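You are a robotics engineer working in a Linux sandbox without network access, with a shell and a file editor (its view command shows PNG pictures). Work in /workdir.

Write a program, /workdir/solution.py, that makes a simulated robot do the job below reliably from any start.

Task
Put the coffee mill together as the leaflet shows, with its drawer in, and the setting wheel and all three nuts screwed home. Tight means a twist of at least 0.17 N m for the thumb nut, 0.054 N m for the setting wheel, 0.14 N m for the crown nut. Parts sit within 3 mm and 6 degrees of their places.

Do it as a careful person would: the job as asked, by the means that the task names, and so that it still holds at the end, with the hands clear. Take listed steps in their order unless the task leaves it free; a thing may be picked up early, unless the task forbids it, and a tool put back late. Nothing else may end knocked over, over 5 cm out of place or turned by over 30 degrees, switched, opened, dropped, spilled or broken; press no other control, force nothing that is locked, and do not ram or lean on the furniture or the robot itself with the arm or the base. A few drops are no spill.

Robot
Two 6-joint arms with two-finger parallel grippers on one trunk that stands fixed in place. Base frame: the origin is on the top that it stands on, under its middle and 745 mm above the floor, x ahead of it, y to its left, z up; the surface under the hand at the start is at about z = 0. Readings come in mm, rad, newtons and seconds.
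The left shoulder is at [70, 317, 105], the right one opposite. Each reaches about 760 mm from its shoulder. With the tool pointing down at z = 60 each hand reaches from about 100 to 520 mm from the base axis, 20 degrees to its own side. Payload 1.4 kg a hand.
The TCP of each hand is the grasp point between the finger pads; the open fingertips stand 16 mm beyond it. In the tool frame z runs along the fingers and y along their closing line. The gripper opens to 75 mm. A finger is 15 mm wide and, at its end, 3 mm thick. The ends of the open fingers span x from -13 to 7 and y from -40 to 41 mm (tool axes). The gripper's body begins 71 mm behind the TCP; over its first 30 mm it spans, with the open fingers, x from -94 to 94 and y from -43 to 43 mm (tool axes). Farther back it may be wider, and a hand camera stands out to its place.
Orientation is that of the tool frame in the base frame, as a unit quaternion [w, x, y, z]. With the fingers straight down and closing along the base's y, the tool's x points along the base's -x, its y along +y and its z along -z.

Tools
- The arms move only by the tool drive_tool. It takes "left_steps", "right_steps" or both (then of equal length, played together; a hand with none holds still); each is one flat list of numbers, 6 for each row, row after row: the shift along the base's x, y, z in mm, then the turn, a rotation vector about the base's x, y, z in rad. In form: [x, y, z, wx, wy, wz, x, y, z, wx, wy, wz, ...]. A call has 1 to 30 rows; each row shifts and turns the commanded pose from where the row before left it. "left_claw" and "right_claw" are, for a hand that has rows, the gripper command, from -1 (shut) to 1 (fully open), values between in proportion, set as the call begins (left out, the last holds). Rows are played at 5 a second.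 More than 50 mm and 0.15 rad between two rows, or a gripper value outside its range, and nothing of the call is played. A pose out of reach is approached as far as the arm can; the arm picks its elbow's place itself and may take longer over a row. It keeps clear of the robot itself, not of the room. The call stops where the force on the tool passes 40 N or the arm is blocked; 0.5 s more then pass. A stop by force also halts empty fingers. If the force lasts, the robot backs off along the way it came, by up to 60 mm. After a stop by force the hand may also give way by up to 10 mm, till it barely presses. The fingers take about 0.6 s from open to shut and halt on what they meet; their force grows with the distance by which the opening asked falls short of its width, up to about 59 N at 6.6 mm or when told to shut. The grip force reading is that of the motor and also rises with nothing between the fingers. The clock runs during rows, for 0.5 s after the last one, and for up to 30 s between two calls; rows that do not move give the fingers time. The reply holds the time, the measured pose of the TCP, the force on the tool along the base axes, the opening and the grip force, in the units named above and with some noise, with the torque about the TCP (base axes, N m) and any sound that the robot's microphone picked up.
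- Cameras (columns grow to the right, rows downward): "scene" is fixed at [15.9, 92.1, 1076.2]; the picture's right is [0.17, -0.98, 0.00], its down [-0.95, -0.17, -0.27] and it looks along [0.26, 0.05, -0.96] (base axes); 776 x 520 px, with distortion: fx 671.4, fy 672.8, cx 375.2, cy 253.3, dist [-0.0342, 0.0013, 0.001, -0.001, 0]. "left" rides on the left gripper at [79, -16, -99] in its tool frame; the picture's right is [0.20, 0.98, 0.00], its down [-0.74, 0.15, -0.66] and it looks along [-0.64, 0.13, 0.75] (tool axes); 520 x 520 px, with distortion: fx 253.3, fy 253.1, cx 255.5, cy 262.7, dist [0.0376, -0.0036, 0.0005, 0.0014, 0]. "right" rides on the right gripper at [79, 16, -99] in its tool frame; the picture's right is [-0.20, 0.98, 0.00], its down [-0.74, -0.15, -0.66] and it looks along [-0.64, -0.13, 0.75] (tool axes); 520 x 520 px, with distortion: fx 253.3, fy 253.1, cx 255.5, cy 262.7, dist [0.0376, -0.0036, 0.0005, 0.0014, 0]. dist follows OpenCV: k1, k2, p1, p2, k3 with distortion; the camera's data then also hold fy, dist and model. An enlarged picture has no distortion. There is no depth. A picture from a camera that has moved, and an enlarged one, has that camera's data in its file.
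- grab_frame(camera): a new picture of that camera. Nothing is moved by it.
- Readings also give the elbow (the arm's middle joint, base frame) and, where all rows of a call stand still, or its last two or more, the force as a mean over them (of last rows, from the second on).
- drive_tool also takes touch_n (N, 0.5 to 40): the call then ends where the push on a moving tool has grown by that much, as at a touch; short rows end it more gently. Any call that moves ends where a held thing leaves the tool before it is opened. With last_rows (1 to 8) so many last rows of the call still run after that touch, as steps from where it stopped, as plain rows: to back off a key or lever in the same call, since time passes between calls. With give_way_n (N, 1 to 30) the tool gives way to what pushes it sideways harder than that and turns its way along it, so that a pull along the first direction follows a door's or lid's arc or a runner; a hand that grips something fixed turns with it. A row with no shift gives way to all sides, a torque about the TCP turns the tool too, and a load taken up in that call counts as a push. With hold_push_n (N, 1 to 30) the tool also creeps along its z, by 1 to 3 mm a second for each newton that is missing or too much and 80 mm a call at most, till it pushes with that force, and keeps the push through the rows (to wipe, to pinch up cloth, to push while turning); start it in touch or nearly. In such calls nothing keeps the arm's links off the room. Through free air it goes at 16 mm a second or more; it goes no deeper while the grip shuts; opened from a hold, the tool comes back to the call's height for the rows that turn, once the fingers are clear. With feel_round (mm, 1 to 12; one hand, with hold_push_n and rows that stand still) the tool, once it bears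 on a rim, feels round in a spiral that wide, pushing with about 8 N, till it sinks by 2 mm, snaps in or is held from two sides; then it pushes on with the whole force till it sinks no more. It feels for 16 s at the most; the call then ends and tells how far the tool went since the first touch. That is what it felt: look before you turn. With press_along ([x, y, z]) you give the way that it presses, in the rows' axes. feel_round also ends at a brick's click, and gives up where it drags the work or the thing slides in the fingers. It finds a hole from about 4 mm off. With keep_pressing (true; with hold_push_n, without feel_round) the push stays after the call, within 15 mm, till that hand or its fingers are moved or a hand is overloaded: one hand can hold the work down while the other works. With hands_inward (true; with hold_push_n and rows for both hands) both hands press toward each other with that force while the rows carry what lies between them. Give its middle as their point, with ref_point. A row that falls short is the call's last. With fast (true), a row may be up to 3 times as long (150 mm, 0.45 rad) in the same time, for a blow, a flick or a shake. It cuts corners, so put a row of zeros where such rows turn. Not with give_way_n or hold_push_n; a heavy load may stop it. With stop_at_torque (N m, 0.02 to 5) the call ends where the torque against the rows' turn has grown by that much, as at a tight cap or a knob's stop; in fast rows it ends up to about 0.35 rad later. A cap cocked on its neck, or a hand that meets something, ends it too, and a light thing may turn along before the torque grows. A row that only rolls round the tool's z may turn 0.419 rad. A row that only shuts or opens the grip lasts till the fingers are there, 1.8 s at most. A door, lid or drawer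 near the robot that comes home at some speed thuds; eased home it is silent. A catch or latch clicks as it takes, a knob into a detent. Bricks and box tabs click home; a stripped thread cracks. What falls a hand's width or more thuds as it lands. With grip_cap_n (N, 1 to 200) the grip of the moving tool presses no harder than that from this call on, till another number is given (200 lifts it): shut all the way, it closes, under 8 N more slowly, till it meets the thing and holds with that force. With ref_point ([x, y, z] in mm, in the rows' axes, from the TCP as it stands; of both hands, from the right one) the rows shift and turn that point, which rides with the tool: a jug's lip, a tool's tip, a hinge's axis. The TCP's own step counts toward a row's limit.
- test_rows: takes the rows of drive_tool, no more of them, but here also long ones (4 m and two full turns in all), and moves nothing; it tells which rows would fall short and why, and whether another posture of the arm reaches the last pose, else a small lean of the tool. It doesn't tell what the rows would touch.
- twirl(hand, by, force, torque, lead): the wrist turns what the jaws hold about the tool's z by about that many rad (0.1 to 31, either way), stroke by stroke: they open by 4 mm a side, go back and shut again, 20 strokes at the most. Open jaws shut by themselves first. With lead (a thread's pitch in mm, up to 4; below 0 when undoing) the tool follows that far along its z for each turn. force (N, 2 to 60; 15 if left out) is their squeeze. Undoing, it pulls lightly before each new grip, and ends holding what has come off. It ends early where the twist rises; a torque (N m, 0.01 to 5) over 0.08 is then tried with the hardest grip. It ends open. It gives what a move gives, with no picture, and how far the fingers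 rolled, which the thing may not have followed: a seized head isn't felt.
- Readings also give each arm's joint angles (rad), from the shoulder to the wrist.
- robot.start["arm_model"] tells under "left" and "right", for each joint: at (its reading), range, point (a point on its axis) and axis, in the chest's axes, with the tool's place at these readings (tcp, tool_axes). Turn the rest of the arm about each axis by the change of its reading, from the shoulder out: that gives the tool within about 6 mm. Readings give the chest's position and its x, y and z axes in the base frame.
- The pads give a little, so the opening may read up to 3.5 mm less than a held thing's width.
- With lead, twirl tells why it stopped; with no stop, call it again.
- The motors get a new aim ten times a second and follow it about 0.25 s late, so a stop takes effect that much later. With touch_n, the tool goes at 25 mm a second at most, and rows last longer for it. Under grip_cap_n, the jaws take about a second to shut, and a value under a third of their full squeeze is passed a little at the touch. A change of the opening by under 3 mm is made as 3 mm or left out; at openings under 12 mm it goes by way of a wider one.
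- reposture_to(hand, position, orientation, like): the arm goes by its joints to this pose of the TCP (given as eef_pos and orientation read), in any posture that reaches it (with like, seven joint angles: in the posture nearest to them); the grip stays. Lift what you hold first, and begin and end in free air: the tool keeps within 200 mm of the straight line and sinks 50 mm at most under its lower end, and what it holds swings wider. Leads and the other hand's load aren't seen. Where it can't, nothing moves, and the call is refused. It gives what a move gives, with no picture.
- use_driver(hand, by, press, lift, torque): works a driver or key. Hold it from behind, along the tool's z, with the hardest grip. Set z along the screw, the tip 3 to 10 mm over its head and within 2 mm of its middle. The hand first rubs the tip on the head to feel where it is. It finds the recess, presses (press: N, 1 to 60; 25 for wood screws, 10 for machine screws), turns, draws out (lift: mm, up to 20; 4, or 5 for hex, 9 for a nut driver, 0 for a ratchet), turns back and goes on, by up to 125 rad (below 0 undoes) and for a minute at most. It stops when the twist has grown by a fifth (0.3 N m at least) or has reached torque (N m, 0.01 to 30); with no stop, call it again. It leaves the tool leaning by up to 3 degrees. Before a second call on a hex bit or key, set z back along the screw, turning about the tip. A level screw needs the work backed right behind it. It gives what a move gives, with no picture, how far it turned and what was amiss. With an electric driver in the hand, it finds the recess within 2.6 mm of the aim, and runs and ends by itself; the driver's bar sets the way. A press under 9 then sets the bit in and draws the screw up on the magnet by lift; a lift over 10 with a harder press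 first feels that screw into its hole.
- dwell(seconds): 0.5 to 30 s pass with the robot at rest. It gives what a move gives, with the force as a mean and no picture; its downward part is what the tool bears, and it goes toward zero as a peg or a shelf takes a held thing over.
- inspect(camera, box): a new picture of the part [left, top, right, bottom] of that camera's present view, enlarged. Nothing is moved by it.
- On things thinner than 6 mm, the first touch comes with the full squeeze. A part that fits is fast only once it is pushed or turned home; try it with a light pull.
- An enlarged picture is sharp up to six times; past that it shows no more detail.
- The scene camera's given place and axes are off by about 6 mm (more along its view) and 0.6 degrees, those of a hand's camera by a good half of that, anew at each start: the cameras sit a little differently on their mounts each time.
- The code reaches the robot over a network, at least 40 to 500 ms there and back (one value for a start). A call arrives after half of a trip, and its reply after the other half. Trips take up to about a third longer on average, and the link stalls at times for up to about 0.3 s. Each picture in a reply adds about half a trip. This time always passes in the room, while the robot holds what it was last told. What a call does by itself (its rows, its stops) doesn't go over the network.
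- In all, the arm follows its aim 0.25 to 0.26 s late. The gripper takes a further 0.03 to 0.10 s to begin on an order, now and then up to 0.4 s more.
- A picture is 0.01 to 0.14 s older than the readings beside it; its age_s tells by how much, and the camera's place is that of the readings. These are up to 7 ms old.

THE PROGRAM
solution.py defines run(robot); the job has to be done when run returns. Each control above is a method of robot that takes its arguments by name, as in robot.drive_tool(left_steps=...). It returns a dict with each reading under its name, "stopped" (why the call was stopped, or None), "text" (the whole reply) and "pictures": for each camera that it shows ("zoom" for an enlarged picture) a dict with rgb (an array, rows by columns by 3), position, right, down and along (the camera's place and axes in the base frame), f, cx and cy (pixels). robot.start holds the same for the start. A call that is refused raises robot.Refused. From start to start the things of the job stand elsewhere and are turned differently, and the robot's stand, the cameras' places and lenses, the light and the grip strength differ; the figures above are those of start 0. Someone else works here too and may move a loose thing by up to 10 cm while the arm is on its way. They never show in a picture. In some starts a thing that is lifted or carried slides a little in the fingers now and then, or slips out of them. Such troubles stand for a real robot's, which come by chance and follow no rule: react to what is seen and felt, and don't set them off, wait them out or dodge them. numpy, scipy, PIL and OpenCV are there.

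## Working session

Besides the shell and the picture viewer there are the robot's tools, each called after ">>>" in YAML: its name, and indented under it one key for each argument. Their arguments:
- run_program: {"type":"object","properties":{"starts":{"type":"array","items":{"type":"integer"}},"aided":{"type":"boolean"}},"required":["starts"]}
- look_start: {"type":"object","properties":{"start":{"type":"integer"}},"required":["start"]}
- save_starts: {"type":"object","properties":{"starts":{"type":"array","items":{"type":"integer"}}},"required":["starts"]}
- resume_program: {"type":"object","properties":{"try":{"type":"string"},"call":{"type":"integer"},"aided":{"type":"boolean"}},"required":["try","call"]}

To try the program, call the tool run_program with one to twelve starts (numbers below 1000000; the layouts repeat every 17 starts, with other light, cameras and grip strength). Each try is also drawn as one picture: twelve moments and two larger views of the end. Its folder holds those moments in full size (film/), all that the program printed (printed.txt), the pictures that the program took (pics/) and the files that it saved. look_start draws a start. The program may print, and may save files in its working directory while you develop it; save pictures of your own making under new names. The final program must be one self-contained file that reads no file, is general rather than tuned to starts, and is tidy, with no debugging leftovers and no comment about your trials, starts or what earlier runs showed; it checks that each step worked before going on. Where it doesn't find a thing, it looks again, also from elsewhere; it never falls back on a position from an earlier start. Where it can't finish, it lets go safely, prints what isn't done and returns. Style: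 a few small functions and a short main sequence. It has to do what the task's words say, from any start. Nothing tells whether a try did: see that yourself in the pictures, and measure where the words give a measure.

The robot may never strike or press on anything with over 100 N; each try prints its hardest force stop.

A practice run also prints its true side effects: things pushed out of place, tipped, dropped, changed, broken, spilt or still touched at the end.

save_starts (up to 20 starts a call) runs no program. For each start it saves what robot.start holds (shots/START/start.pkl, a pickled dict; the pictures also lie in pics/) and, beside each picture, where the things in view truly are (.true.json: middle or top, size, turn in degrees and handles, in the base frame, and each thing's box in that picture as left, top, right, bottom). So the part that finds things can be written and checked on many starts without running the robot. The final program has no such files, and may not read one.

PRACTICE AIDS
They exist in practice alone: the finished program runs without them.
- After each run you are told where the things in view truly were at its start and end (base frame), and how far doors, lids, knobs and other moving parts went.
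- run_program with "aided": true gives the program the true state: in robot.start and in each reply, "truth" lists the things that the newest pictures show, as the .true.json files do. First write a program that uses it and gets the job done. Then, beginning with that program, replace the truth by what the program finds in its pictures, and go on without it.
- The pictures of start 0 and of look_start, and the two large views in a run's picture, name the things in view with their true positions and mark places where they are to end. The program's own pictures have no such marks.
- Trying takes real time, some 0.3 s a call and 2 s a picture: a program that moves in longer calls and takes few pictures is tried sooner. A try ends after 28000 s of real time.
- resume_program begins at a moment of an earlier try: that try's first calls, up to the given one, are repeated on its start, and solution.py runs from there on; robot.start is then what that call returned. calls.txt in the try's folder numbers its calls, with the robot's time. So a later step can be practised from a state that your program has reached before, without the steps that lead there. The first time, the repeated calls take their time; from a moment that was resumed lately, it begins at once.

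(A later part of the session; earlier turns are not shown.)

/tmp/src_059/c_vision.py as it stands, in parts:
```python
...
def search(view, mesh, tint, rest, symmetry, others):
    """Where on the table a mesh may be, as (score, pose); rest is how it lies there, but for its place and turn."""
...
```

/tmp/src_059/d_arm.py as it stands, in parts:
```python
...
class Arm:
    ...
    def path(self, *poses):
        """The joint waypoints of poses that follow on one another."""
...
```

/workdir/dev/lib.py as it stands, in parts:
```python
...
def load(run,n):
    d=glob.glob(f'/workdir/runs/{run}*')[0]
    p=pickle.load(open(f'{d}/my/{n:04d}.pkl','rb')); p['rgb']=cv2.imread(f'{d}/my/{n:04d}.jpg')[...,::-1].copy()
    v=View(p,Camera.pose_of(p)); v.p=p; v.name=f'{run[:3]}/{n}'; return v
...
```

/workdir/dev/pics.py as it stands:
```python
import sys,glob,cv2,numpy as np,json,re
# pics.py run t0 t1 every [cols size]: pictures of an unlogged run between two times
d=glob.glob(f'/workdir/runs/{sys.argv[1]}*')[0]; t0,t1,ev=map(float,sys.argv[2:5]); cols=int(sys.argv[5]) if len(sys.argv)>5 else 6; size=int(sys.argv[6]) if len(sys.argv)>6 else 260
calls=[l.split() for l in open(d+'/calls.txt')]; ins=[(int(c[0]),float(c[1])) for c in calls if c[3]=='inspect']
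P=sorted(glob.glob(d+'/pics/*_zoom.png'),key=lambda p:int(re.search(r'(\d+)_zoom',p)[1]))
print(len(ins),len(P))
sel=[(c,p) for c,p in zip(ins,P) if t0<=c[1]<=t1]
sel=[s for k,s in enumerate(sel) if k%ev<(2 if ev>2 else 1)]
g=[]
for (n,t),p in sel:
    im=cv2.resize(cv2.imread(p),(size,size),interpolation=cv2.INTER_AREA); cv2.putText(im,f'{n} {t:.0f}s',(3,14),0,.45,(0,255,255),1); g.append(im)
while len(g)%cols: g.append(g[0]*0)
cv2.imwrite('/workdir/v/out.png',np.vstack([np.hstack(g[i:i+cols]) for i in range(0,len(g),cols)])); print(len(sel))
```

View /workdir/v/out.png

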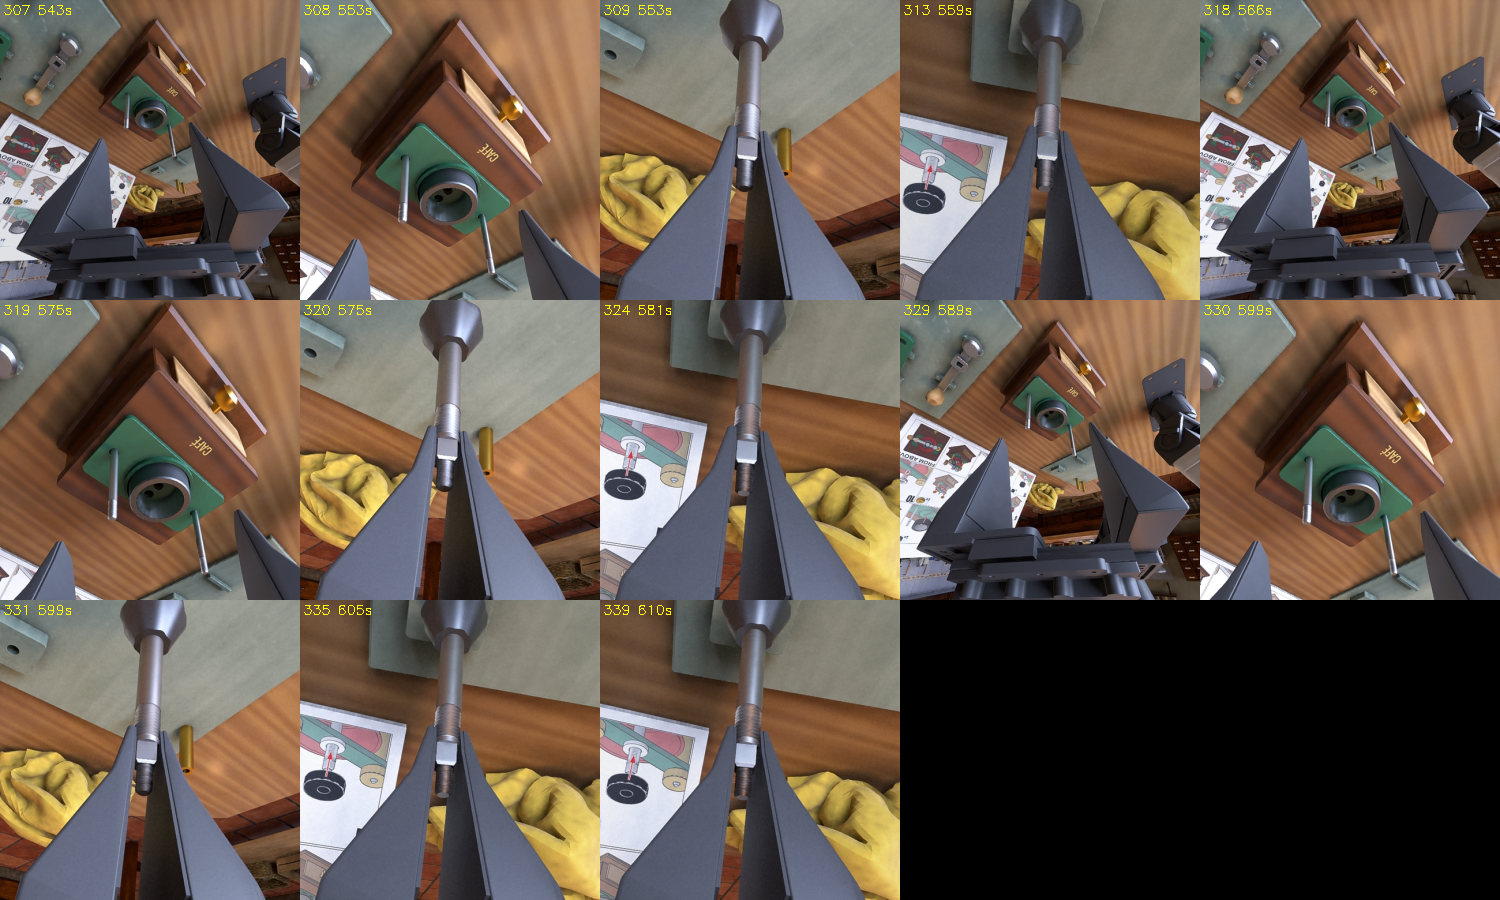

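```bash
cd /workdir && python dev/pics.py 059_start189 492 540 1 5 300; awk '$2>490 && $2<540' runs/059_start189/calls.txt | tr '\n' ';'
```

```text
161 161
15
263 490.8 s drive_tool;264 491.0 s inspect;265 492.6 s drive_tool;266 492.7 s inspect;267 494.8 s drive_tool;268 495.7 s drive_tool;269 496.6 s drive_tool;270 497.4 s drive_tool;271 499.0 s drive_tool;272 500.1 s drive_tool;273 500.2 s inspect;274 506.7 s drive_tool;275 509.0 s drive_tool;276 509.1 s inspect;277 509.7 s inspect;278 510.1 s inspect;279 510.4 s inspect;280 512.1 s drive_tool;281 513.4 s drive_tool;282 514.6 s drive_tool;283 515.9 s drive_tool;284 516.1 s inspect;285 516.4 s inspect;286 517.8 s drive_tool;287 518.0 s inspect;288 518.3 s inspect;289 519.7 s drive_tool;290 520.8 s drive_tool;291 521.0 s inspect;292 521.2 s inspect;293 526.4 s drive_tool;294 526.6 s inspect;295 528.1 s drive_tool;296 528.3 s inspect;297 530.3 s drive_tool;298 531.2 s drive_tool;299 532.1 s drive_tool;300 533.1 s drive_tool;301 534.2 s drive_tool;302 534.4 s inspect;303 536.1 s drive_tool;304 537.2 s drive_tool;
```

View /workdir/v/out.png

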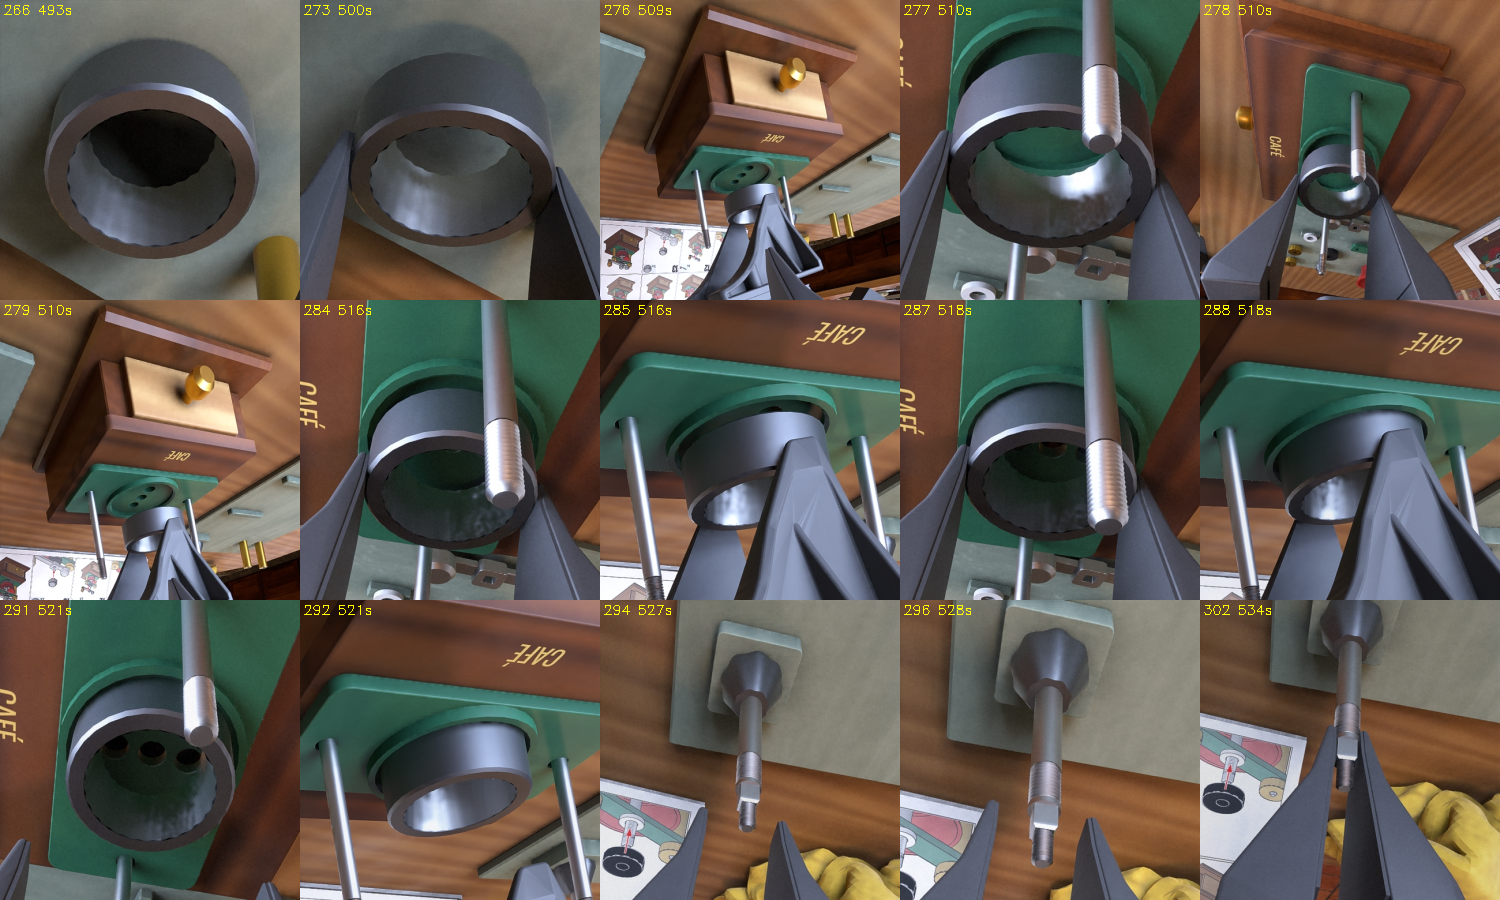

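```bash
cd /workdir && cat > /tmp/sp.py <<'E'
import sys; sys.path.insert(0,'/workdir/dev')
from off import *
d=glob.glob(f'/workdir/runs/{sys.argv[1]}*')[0]
ins=[(int(l.split()[0]),float(l.split()[1])) for l in open(d+'/calls.txt') if l.split()[3]=='inspect']
P=sorted(glob.glob(d+'/pics/*_zoom.png'),key=lambda p:int(re.search(r'(\d+)_zoom',p)[1]))
for (n,t),p in zip(ins,P):
    if float(sys.argv[2])<t<float(sys.argv[3]):
        j=json.load(open(p[:-3]+'json')); print(n,t,np.round(j['position'],1),np.round(j['along'],2),round(j['f']))
E
python /tmp/sp.py 059_start189 520 560; cat runs/059_start189/pics/$(ls runs/059_start189/pics | grep zoom.json | head -1); python dev/pics.py 059_start199 500 760 1 9 200
```

```text
291 521.0 [223.9 203.1 218. ] [ 0.22 -0.78 -0.59] 917
292 521.2 [  49.2 -118.   211.8] [ 0.83  0.55 -0.09] 1412
294 526.6 [316.  369.8 200.3] [ 0.81  0.18 -0.56] 658
296 528.3 [312.1 371.2 189.8] [ 0.81  0.17 -0.56] 825
302 534.4 [313.1 373.2 182.4] [ 0.81  0.17 -0.56] 644
307 543.4 [161.2 -52.2 279.9] [ 0.44  0.69 -0.57] 262
308 552.6 [161.3 -52.4 279.9] [ 0.44  0.69 -0.57] 487
309 553.3 [186.3 354.8 245.7] [ 0.7   0.52 -0.5 ] 644
313 558.6 [313.9 372.9 181.7] [ 0.81  0.17 -0.56] 644
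{"position": [-253.6, -392.8, 734.5], "right": [0.7222, -0.6917, 0.0], "down": [-0.4458, -0.4654, -0.7646], "along": [0.5289, 0.5522, -0.6445], "f": 684.5, "cx": 374.0, "cy": 253.5, "age_s": 0.039}505 505
82
```

View /workdir/v/out.png

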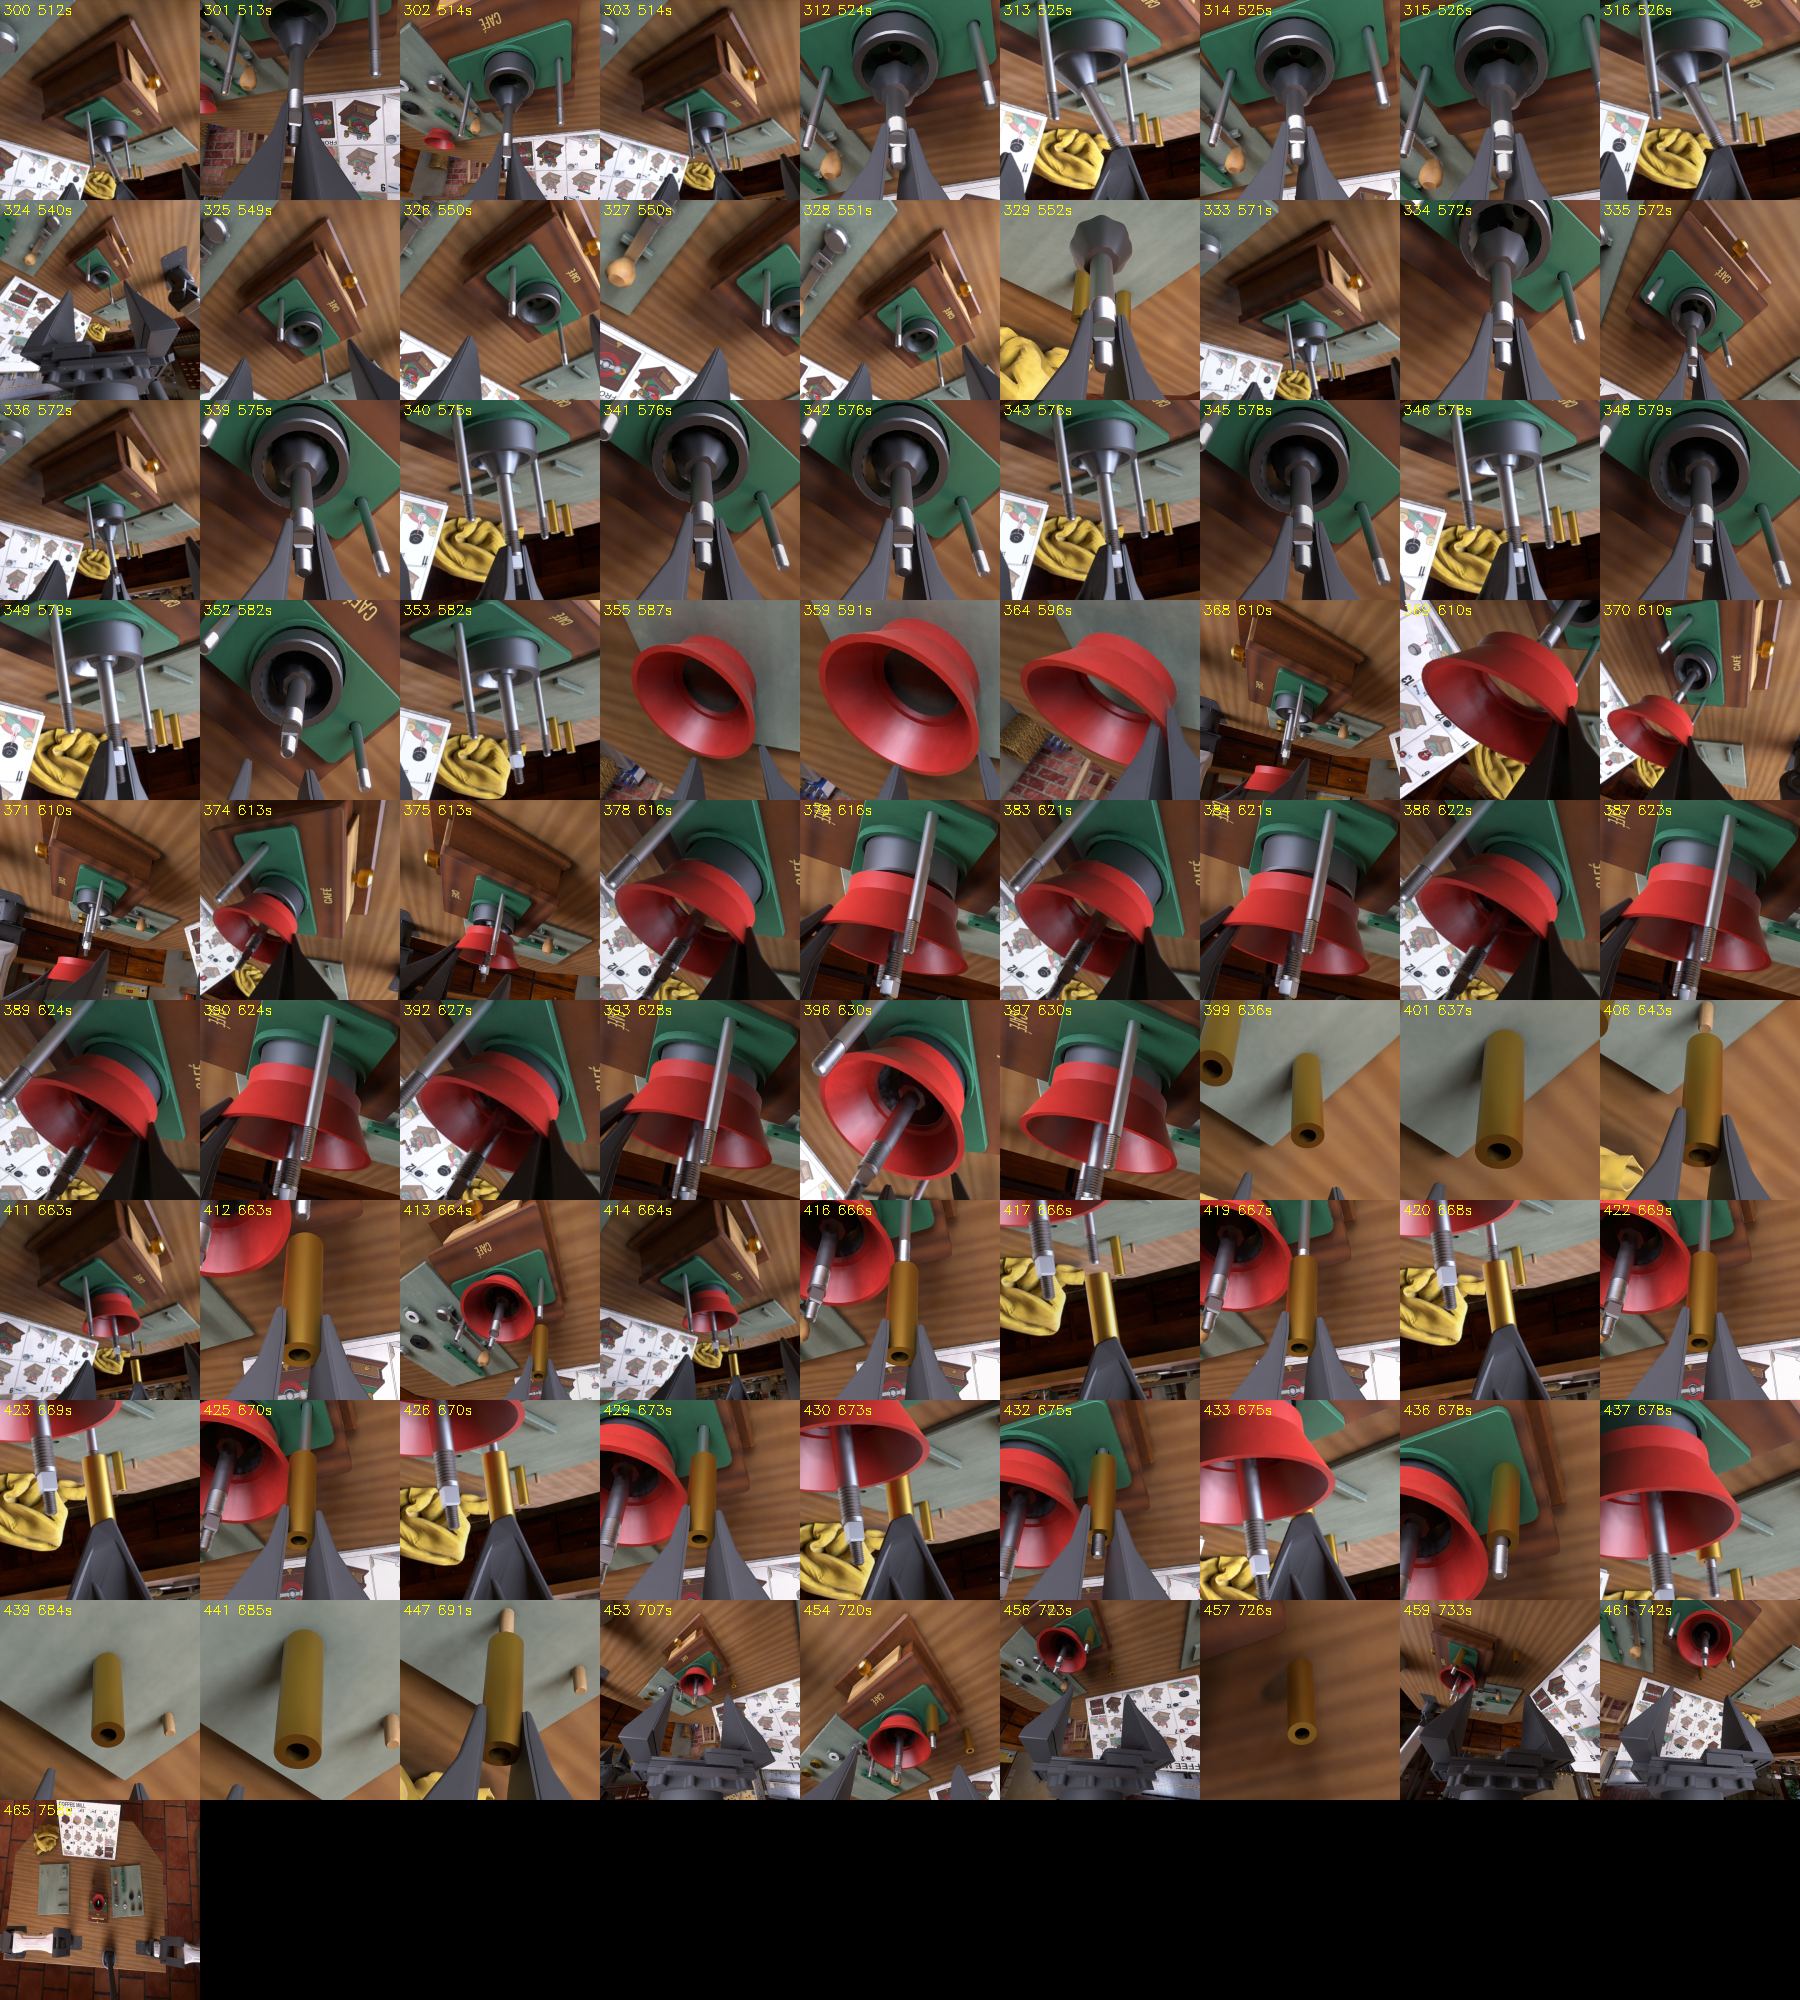

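```bash
cd /workdir && python dev/pics.py 059_start194 1290 1500 1 9 200; tail -3 runs/059_start194/calls.txt
```

```text
478 478
46
1071 1641.9 s drive_tool
1072 1648.6 s drive_tool
1073 1651.4 s drive_tool
```

View /workdir/v/out.png

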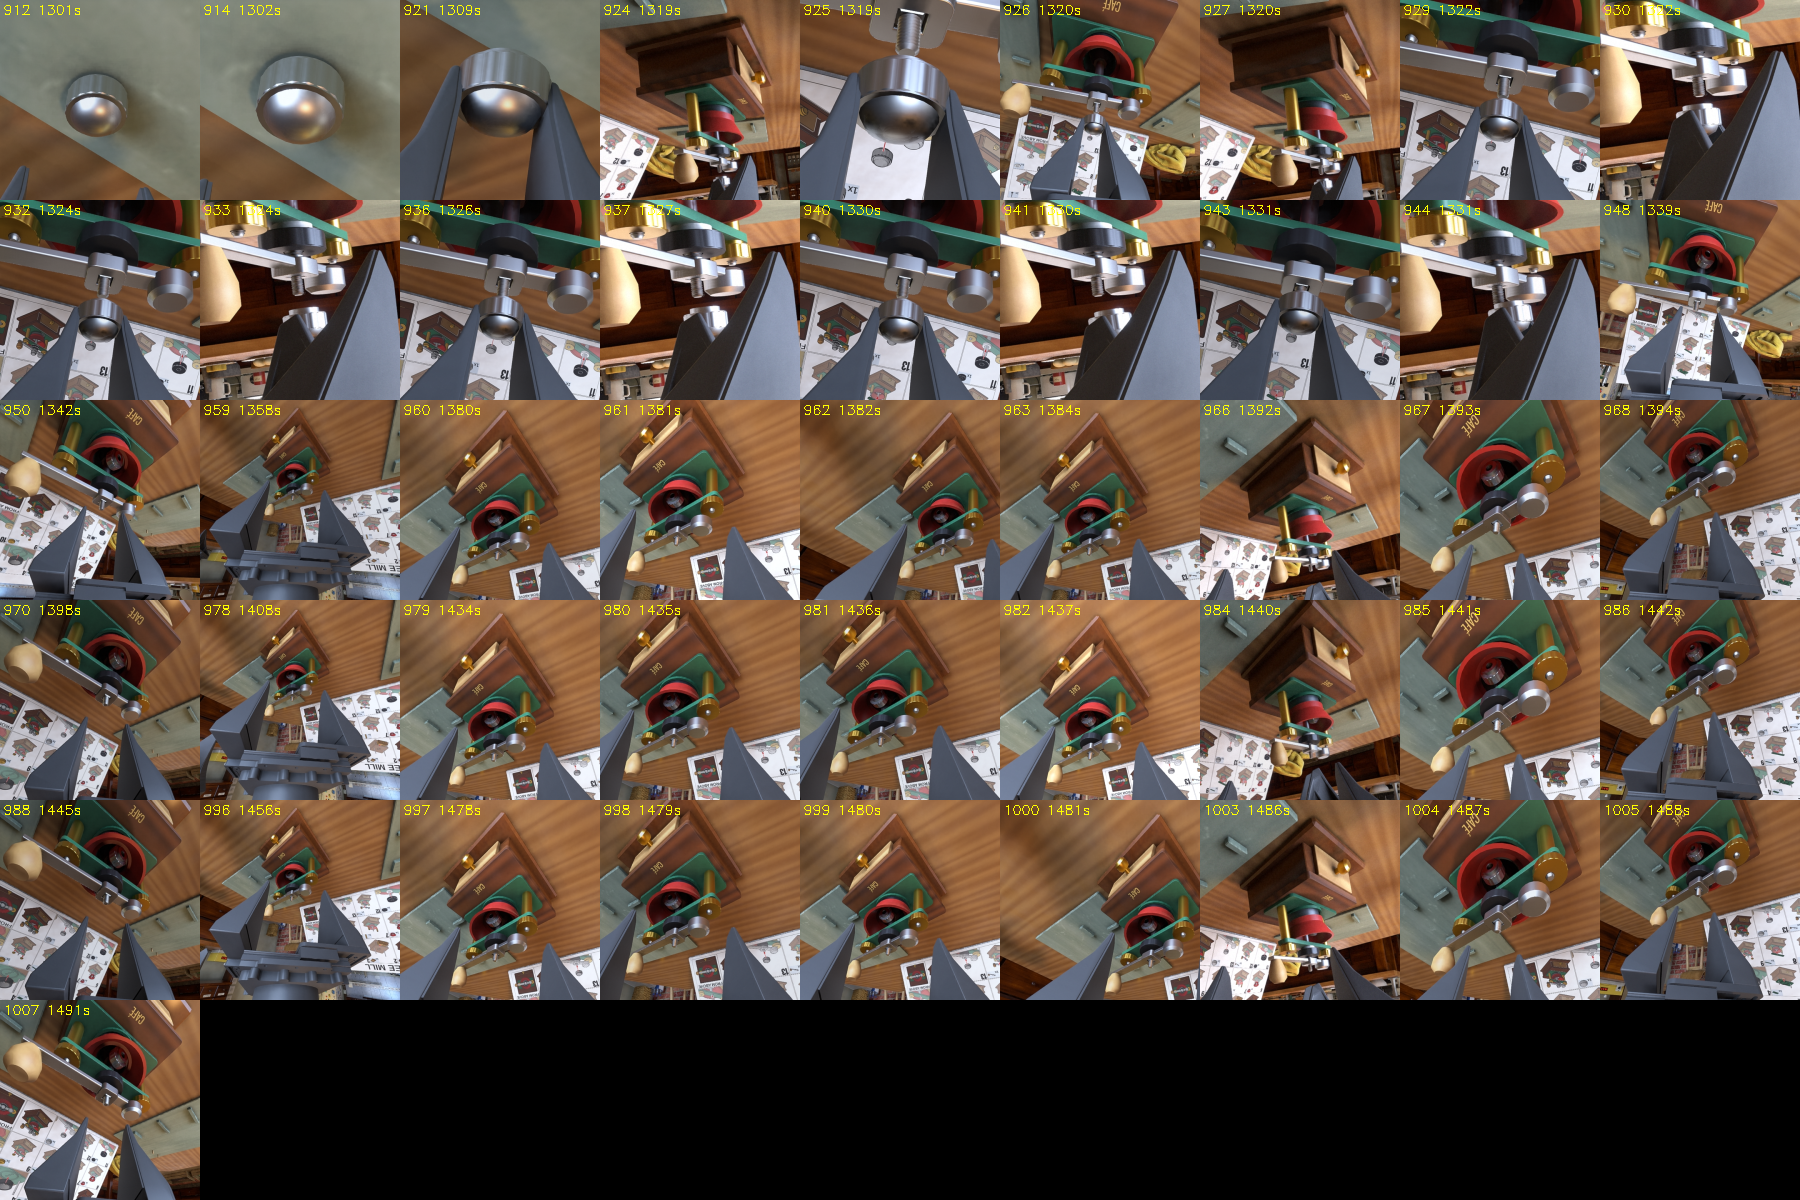

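```bash
cd /workdir && python dev/pics.py 059_start194 1321 1332 1 4 450; python /tmp/sp.py 059_start194 1315 1340;  awk '$2>1315 && $2<1345' runs/059_start194/calls.txt | tr '\n' ';'
```

```text
478 478
10
924 1318.7 [ 162.5 -177.7  205.1] [-0.02  1.   -0.07] 520
925 1319.3 [149.1  77.5 255.3] [ 0.87  0.24 -0.44] 1513
926 1319.6 [149.1  77.5 255.3] [ 0.87  0.24 -0.44] 366
927 1319.7 [ 162.5 -177.8  205.1] [-0.02  1.   -0.07] 568
929 1321.6 [151.9  77.7 251.7] [ 0.87  0.24 -0.43] 735
930 1321.7 [ 162.5 -177.8  205. ] [-0.02  1.   -0.07] 1410
932 1323.5 [147.1  77.5 255. ] [ 0.87  0.24 -0.43] 748
933 1323.6 [ 162.5 -177.9  205. ] [-0.02  1.   -0.07] 1397
936 1326.5 [147.6  78.4 255.7] [ 0.86  0.23 -0.44] 752
937 1326.6 [ 162.5 -178.   204.9] [-0.02  1.   -0.07] 1398
940 1329.7 [141.5  77.  252.5] [ 0.89  0.24 -0.4 ] 762
941 1329.7 [ 162.5 -178.   204.8] [-0.02  1.   -0.07] 1397
943 1331.1 [141.2  77.3 242.9] [ 0.89  0.24 -0.4 ] 758
944 1331.2 [ 162.5 -178.1  204.7] [-0.02  1.   -0.07] 1400
948 1339.1 [139.3  81.4 241.5] [ 0.89  0.24 -0.39] 335
923 1318.6 s drive_tool;924 1318.7 s inspect;925 1319.3 s inspect;926 1319.6 s inspect;927 1319.7 s inspect;928 1321.5 s drive_tool;929 1321.6 s inspect;930 1321.7 s inspect;931 1323.4 s drive_tool;932 1323.5 s inspect;933 1323.6 s inspect;934 1325.3 s drive_tool;935 1326.5 s drive_tool;936 1326.5 s inspect;937 1326.6 s inspect;938 1328.4 s drive_tool;939 1329.6 s drive_tool;940 1329.7 s inspect;941 1329.7 s inspect;942 1331.0 s drive_tool;943 1331.1 s inspect;944 1331.2 s inspect;945 1335.9 s drive_tool;946 1336.7 s drive_tool;947 1339.1 s drive_tool;948 1339.1 s inspect;949 1342.3 s drive_tool;950 1342.4 s inspect;951 1343.6 s drive_tool;952 1344.3 s drive_tool;
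```

View /workdir/v/out.png

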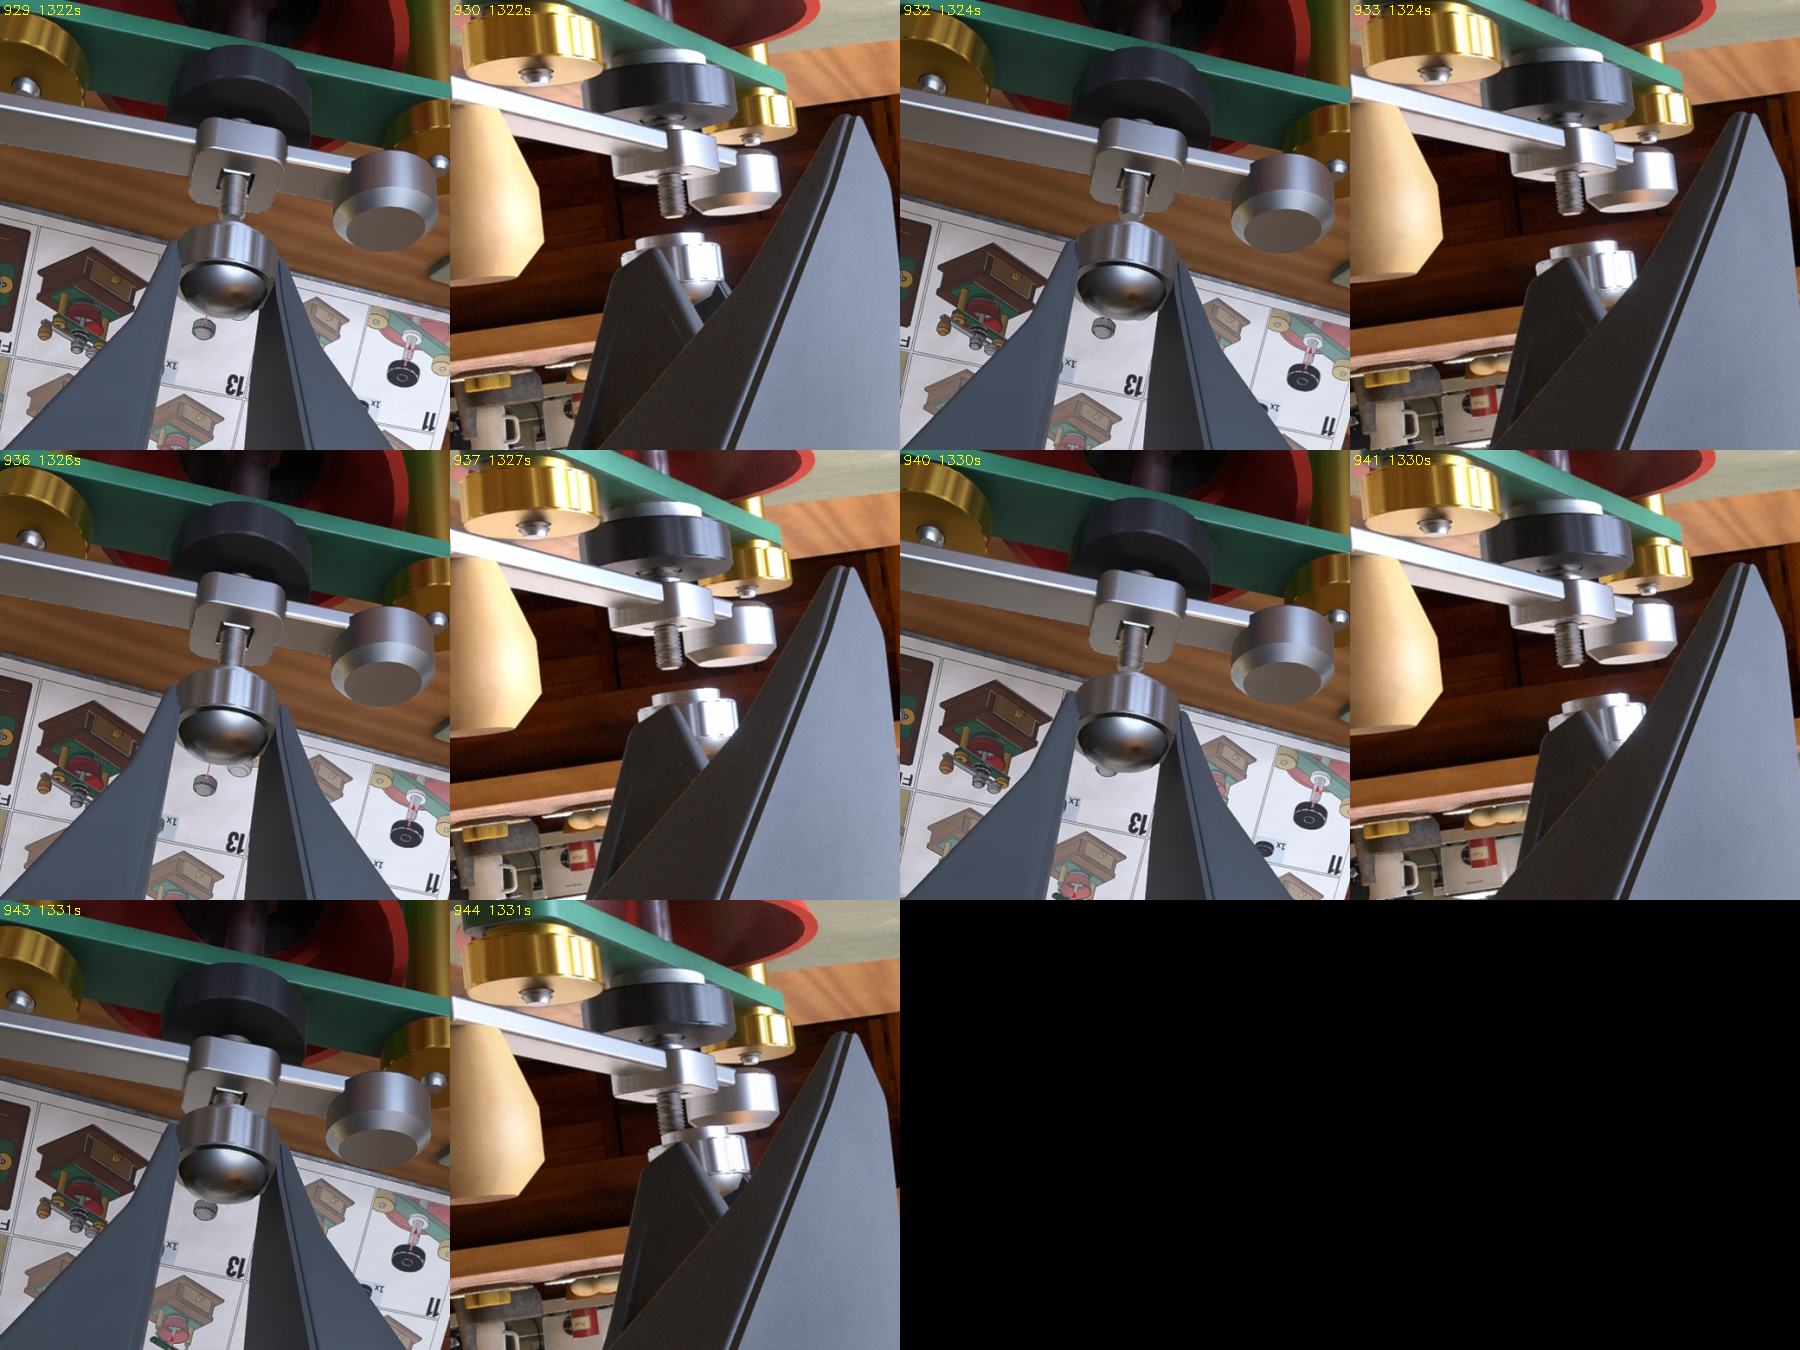

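```bash
cd /workdir && cat dev/fits.py dev/ov.py; cat dev/harness.py; python - <<'E'
import json,glob
f=sorted(glob.glob('/workdir/shots/0/pics/*.true.json'))[0]
j=json.load(open(f))
for t in (j if isinstance(j,list) else j.get('things',j)):
    print(t)
E
```

```text
import sys,re,glob
run,a,b=sys.argv[1],int(sys.argv[2]),int(sys.argv[3]); pat=sys.argv[4] if len(sys.argv)>4 else ''
for l in open(glob.glob(f'/workdir/runs/{run}*')[0]+'/fits.txt'):
    m=re.match(r'\[(\d+)\]',l)
    if m and a<=int(m[1])<=b and re.search(pat,l): print(re.sub(r' +',' ',l.rstrip())[:200])
import cv2,numpy as np,sys,glob,os
run=glob.glob(f'/workdir/runs/{sys.argv[1]}*')[0]; cols=int(sys.argv[2]); size=int(sys.argv[3])
ims=[]
for n in sys.argv[4:]:
    raw=n.endswith('r'); n=int(n.rstrip('r')); f=f'{run}/my/{n:04d}_fit.jpg'
    f=f if os.path.exists(f) and not raw else f.replace('_fit','')
    if not os.path.exists(f): print('no',n); continue
    i=cv2.imread(f)
    s=size/max(i.shape[:2]); i=cv2.resize(i,None,fx=s,fy=s,interpolation=cv2.INTER_AREA if s<1 else cv2.INTER_CUBIC); cv2.putText(i,str(n),(5,20),0,.7,(255,255,255),2); ims.append(i)
H=max(i.shape[0] for i in ims); W=max(i.shape[1] for i in ims)
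g=[np.pad(i,((0,H-i.shape[0]),(0,W-i.shape[1]),(0,0))) for i in ims]
while len(g)%cols: g.append(np.zeros_like(g[0]))
cv2.imwrite('/workdir/v/out.png',np.vstack([np.hstack(g[i:i+cols]) for i in range(0,len(g),cols)]))
from lib import *
import lib,time,traceback
from spy import Spy
S={}
def say(*a): S['spy'].say(*a)
def note(*a):
    with open('fits.txt','a') as f: print(f"[{S['spy'].n}]",*a,file=f)
def caller(k=2):
    f=sys._getframe(k)
    while f.f_code.co_name[0]=='<' or f.f_code.co_name in('best_of','sought','g'): f=f.f_back
    return f.f_code.co_name
_fit=lib.fit
def logged_fit(views,guesses,others=(),*a,**k):
    v0=[v.pose for v in views]
    r=_fit(views,guesses,others,*a,**k)
    who=caller(); t=''
    for g in guesses:
        kind=[n for n,m in MESHES.items() if m is g.mesh]
        t+=f" {kind[0] if kind else '-'} {g.support:.2f}/{g.seen} "+(show(g.pose) if len(guesses)==1 else '')+str(g6(gap(g.first,g.pose)).round(1))
    note('  fit',who,[v.n for v in views],t,*([g6(gap(p,v.pose))[3:].round(1) for p,v in zip(v0,views)] if len(views)>1 else []))
    for v in views:
        if r.support>=getattr(v,'best',0)-.1*(len(views)>1):
            v.best=r.support
            cv2.imwrite(f'my/{v.n:04d}_fit.jpg',draw(v,[g.mesh.moved(g.pose) for g in guesses],others,None,col=(0,255,255) if r.support>.5 else (0,0,255),spacing=8))
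    return r
lib.fit=logged_fit; fit=logged_fit
_look=Camera.enlarge
def look(self,*a,**k):
    v=_look(self,*a,**k); v.n=S['spy'].n; pickle.dump(v.pose,open(f'my/{v.n:04d}.pose','wb')); return v
Camera.enlarge=look
NAMES={'box':'mill box','drawer':'grounds drawer','seat':'burr seat','ring':'burr ring','spindle':'burr spindle','hopper':'bean hopper','pillar':'brass pillar','bridge':'bearing bridge','nut':'thumb nut','washer':'thrust washer','wheel':'setting wheel','crank':'mill crank','crown':'crown nut','board':'-'}
def true_pose(t,kind):
    p=MESHES[kind].points; c=(p.min(0)+p.max(0))/2
    if kind=='spindle': c[2]-=5
    T=at(*t['centre'],t['yaw'])@at(*-c)
    if kind=='box': T[2,3]=0
    return T
def known(kind): return [t for t in S['spy'].seen.values() if t['name']==NAMES[kind]]
def truth_of(kind):
    return [(t['centre'],t['yaw'],t.get('tilt'),t['foot_top_z']) for t in S['spy'].truth or [] if t['name']==NAMES[kind]]
def error(p):
    c=[true_pose(t,p.kind) for t in S['spy'].truth or [] if t['name']==NAMES[p.kind]]
    if not c or p.pose is None: return '?'
    t=min((t for t in S['spy'].truth if t['name']==NAMES[p.kind]),key=lambda t:norm(t['centre']-p.pose[:3,3]))
    if tilt_of(p.pose)>20 or t.get('tilt',0)>20:
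        d=apply(p.pose,p.mesh.middle()-[0,0,5*(p.kind=='spindle')])-t['centre']; e=tilt_of(p.pose)-t.get('tilt',0)
        return f"{d.round()} true tilt {t.get('tilt')}"+(' WRONG' if norm(d)>18 or (abs(e)>25 and not (p.kind in('pillar','wheel','washer','bridge') and abs(abs(e)-180)<25)) else '')
    T=min(c,key=lambda T:norm(gap(T,p.pose)[:3])); d=gap(T,p.pose)[:3].round().astype(int).tolist()
    y=wrap(yaw_of(p.pose)-yaw_of(T),p.symmetry) if p.symmetry>ROUND else 0
    return f"{d} {y:.0f}"+(' WRONG' if norm(np.array(d))>18 or abs(y)>10 else '')
def start(robot):
    S['spy']=Spy(robot); return S['spy']
def save(w,tag,loud=True):
    r,w.link.robot=w.link.robot,None
    pickle.dump((w,S['spy'].n+S.get('base',0)),open(f'state_{tag}.pkl','wb')); w.link.robot=r; (say if loud else note)('saved',tag,'call',S['spy'].n+S.get('base',0))
def load_state(run,tag): return pickle.load(open(glob.glob(f'/workdir/runs/{run}*')[0]+f'/state_{tag}.pkl','rb'))
def restore(robot,run,tag):
    spy=start(robot); w,S['base']=load_state(run,tag); w.link.robot=spy
    if 'left_eef_pos' in robot.start: w.link.readings=robot.start
    else: spy.last=w.link.readings
    for p,q in zip(w.parts+[w.box]+w.boards,parts_in_order()+[Part('box','box')]+[Part('board','board')]*2): p.__dict__.update({k:v for k,v in q.__dict__.items() if k not in('pose','place','mate','origin')})
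    return w
def rel_truth(kind):
    T=S['spy'].truth or []; b=[t for t in T if t['name']=='mill box']
    if not b: return None
    B=true_pose(b[0],'box')
    return [(apply(inv(B),true_pose(t,kind)[:3,3]).round(1).tolist(),round(wrap(t['yaw']-b[0]['yaw']),1),t.get('tilt'),t['foot_top_z']) for t in T if t['name']==NAMES[kind]]
def wrapm(name,after,cls=None):
    cls=cls or Workshop; f=getattr(cls,name)
    def g(self,*a,**k):
        r=f(self,*a,**k); after(self,r,*a,**k); return r
    setattr(cls,name,g)
def trouble(name):
    f=getattr(Workshop,name)
    def g(w,*a):
        p=a[0] if a else None
        if name=='attach': say('==',p.name,f'cpu {time.process_time():.0f}'); S['spy'].current=NAMES[p.kind]
        try: r=f(w,*a)
        except Trouble as t:
            say('TROUBLE',t,[f.name for f in traceback.extract_tb(t.__traceback__)[1:] if f.name!='g'],truth_of(p.kind) if p else ''); raise
        if name=='attach': save(w,p.name.replace(' ','_'),False)
        return r
    setattr(Workshop,name,g)
def surveyed(w,r):
    say('cal',S['cal'].misses.round().astype(int),f'cpu {time.process_time():.0f}')
    for a,c in w.cameras.items(): note(a.side,np.degrees(a.offsets),g6(gap(at(*a.foot),a.base)),g6(gap(np.eye(4),c.mount)))
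    save(w,'cal')
def instrument():
    wrapm('__init__',lambda c,r,*a: S.update(cal=c),Calibration)
    wrapm('survey',surveyed)
    wrapm('find_leaflet',lambda w,r,v: say('  leaflet',v.n,[m.points[4:8,:2].round().tolist() for m in r]))
    wrapm('identify',lambda w,r,p,views,*a: say('  found' if r else '  NOT found',p.name,[v.n for c,v in views],*([show(p.pose),error(p)] if r else [])))
    wrapm('slide_box',lambda w,r,stand,arm,hold: say('  box',arm.side,show(stand),show(w.box.pose)))
    wrapm('take',lambda w,r,arm,p,hold,*a,**k: say('  took',arm.side,arm.opening(),'r',round(arm.distance(arm.pose())),'spin',round(arm.spin(arm.pose())),'hold',g6(gap(hold,w.hold)).round(0)))
    wrapm('tighten',lambda w,r,arm,p: say('  tighten',r,round(p.place[2,3],1),[t[1] for t in rel_truth(p.kind) or []],[t[1] for t in rel_truth('spindle') or []]))
    wrapm('turn_crank',lambda w,r,arm,p,*a: say('  crank',round(yaw_of(w.crank.place),1),rel_truth('crank')))
    wrapm('hold_crank',lambda w,r,arm,p: say('  knob',arm.opening()))
    wrapm('drawer_gap',lambda w,r,arm: say('  drawer out',round(r,1),rel_truth('drawer')))
    wrapm('rub',lambda w,r,s,k,*a: say('  rub',f'{k}@{s[2,3]:.0f}'))
    wrapm('withdraw',lambda w,r,arm,*a: note('  withdraw',arm.side,*a))
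    wrapm('peck',lambda w,r,s,l: say('  peck',round(s[2,3],1)))
    wrapm('compare',lambda w,r,*a: note('    seen',f"({r[0,3]:.2f},{r[1,3]:.2f},{r[2,3]:.1f}) yaw {yaw_of(r):.1f} tilt {tilt_of(r):.1f}",*([w.load.mate.place[:3,3]] if w.load.mate else []),[t[:3] for t in rel_truth(w.load.kind) or []]))
    wrapm('examine',lambda w,r,arm,p: (say if caller(2) in('attach','is_on_mill') else note)('  sits',r,g6(gap(p.home,p.place)).round(1),[t[:3] for t in rel_truth(p.kind) or []]))
    for name in ('attach','recover','survey'): trouble(name)
def force_drops(chances,seed,tilt=30):
    rng=np.random.default_rng(seed); done=set(); move=Workshop.move
    def g(w,arm,pose,*a,**k):
        if arm is w.holder and w.load.name not in done:
            done.add(w.load.name)
            if rng.random()<chances.get(w.load.kind,0):
                way=w.route(arm,pose)
                if w.clearance(arm,way)<ROOM: w.withdraw(w.other(arm))
                arm.follow(way[:max(1,int(rng.uniform(.1,.55)*(len(way)-3)))])
                with suppress(Trouble): arm.glide(at(z=15)@arm.pose()@pitch(-rng.uniform(0,tilt)))
                arm.grip(w.grip.open); arm.grip(0); say('  DROPPED',w.load.name,arm.pose()[:3,3].round())
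                w.load.pose=arm.pose()@inv(w.hold) if False else w.load.pose
                raise Trouble('dropped')
        return move(w,arm,pose,*a,**k)
    Workshop.move=g
_inst=instrument
def instrument():
    _inst()
    wrapm('set_down',lambda w,r,spot: say('  put',show(spot)))
{'name': 'mill box', 'centre': [335.0, 201.0, 69.0], 'size': [144.0, 153.0, 138.0], 'yaw': -58.0, 'tilt': 0, 'foot_top_z': [0.0, 138.0], 'box': [-8, 248, 42, 326]}
{'name': 'grounds drawer', 'centre': [273.0, 498.0, 29.0], 'size': [92.0, 127.0, 41.0], 'yaw': -83.0, 'tilt': 0, 'foot_top_z': [8.0, 49.0], 'box': [140, 215, 242, 316]}
{'name': 'burr seat', 'centre': [297.0, 366.0, 21.0], 'size': [122.0, 62.0, 9.0], 'yaw': 7.0, 'tilt': 0, 'foot_top_z': [16.0, 25.0], 'box': [17, 211, 113, 300]}
{'name': 'burr ring', 'centre': [420.0, 451.0, 18.0], 'size': [52.0, 52.0, 20.0], 'yaw': -83.0, 'tilt': 0, 'foot_top_z': [8.0, 28.0], 'box': [161, 316, 184, 348]}
{'name': 'burr spindle', 'centre': [435.0, 376.0, 64.0], 'size': [30.0, 30.0, 103.0], 'yaw': -83.0, 'tilt': 0, 'foot_top_z': [12.0, 115.0], 'box': [71, 394, 80, 407]}
{'name': 'bean hopper', 'centre': [447.0, -203.0, 24.0], 'size': [83.0, 83.0, 32.0], 'yaw': -90.0, 'tilt': 0, 'foot_top_z': [8.0, 40.0]}
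{'name': 'brass pillar', 'centre': [412.0, 553.0, 33.0], 'size': [14.0, 14.0, 50.0], 'yaw': -83.0, 'tilt': 0, 'foot_top_z': [8.0, 59.0], 'box': [226, 327, 239, 364]}
{'name': 'brass pillar', 'centre': [418.0, 507.0, 33.0], 'size': [14.0, 14.0, 50.0], 'yaw': -83.0, 'tilt': 0, 'foot_top_z': [8.0, 59.0], 'box': [193, 327, 208, 363]}
{'name': 'bearing bridge', 'centre': [416.0, -113.0, 19.0], 'size': [122.0, 20.0, 6.0], 'yaw': 0.0, 'tilt': 0, 'foot_top_z': [16.0, 22.0]}
{'name': 'thrust washer', 'centre': [281.0, -114.0, 18.0], 'size': [22.0, 22.0, 4.0], 'yaw': -90.0, 'tilt': 0, 'foot_top_z': [16.0, 20.0]}
{'name': 'mill crank', 'centre': [355.0, -50.0, 34.0], 'size': [136.0, 24.0, 36.0], 'yaw': 0.0, 'tilt': 0, 'foot_top_z': [16.0, 52.0]}
{'name': 'thumb nut', 'centre': [267.0, -174.0, 14.0], 'size': [25.0, 25.0, 12.0], 'yaw': -90.0, 'tilt': 0, 'foot_top_z': [8.0, 20.0]}
{'name': 'thumb nut', 'centre': [267.0, -229.0, 14.0], 'size': [25.0, 25.0, 12.0], 'yaw': -90.0, 'tilt': 0, 'foot_top_z': [8.0, 20.0]}
{'name': 'setting wheel', 'centre': [332.0, -168.0, 13.0], 'size': [34.0, 34.0, 10.0], 'yaw': -90.0, 'tilt': 0, 'foot_top_z': [8.0, 18.0]}
{'name': 'crown nut', 'centre': [332.0, -228.0, 17.0], 'size': [22.0, 22.0, 17.0], 'yaw': -90.0, 'tilt': 0, 'foot_top_z': [8.0, 25.0]}
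{'name': 'crank board', 'centre': [367.0, -138.0, 8.0], 'size': [240.0, 270.0, 16.0], 'yaw': -90.0, 'tilt': 0, 'foot_top_z': [0.0, 16.0]}
```

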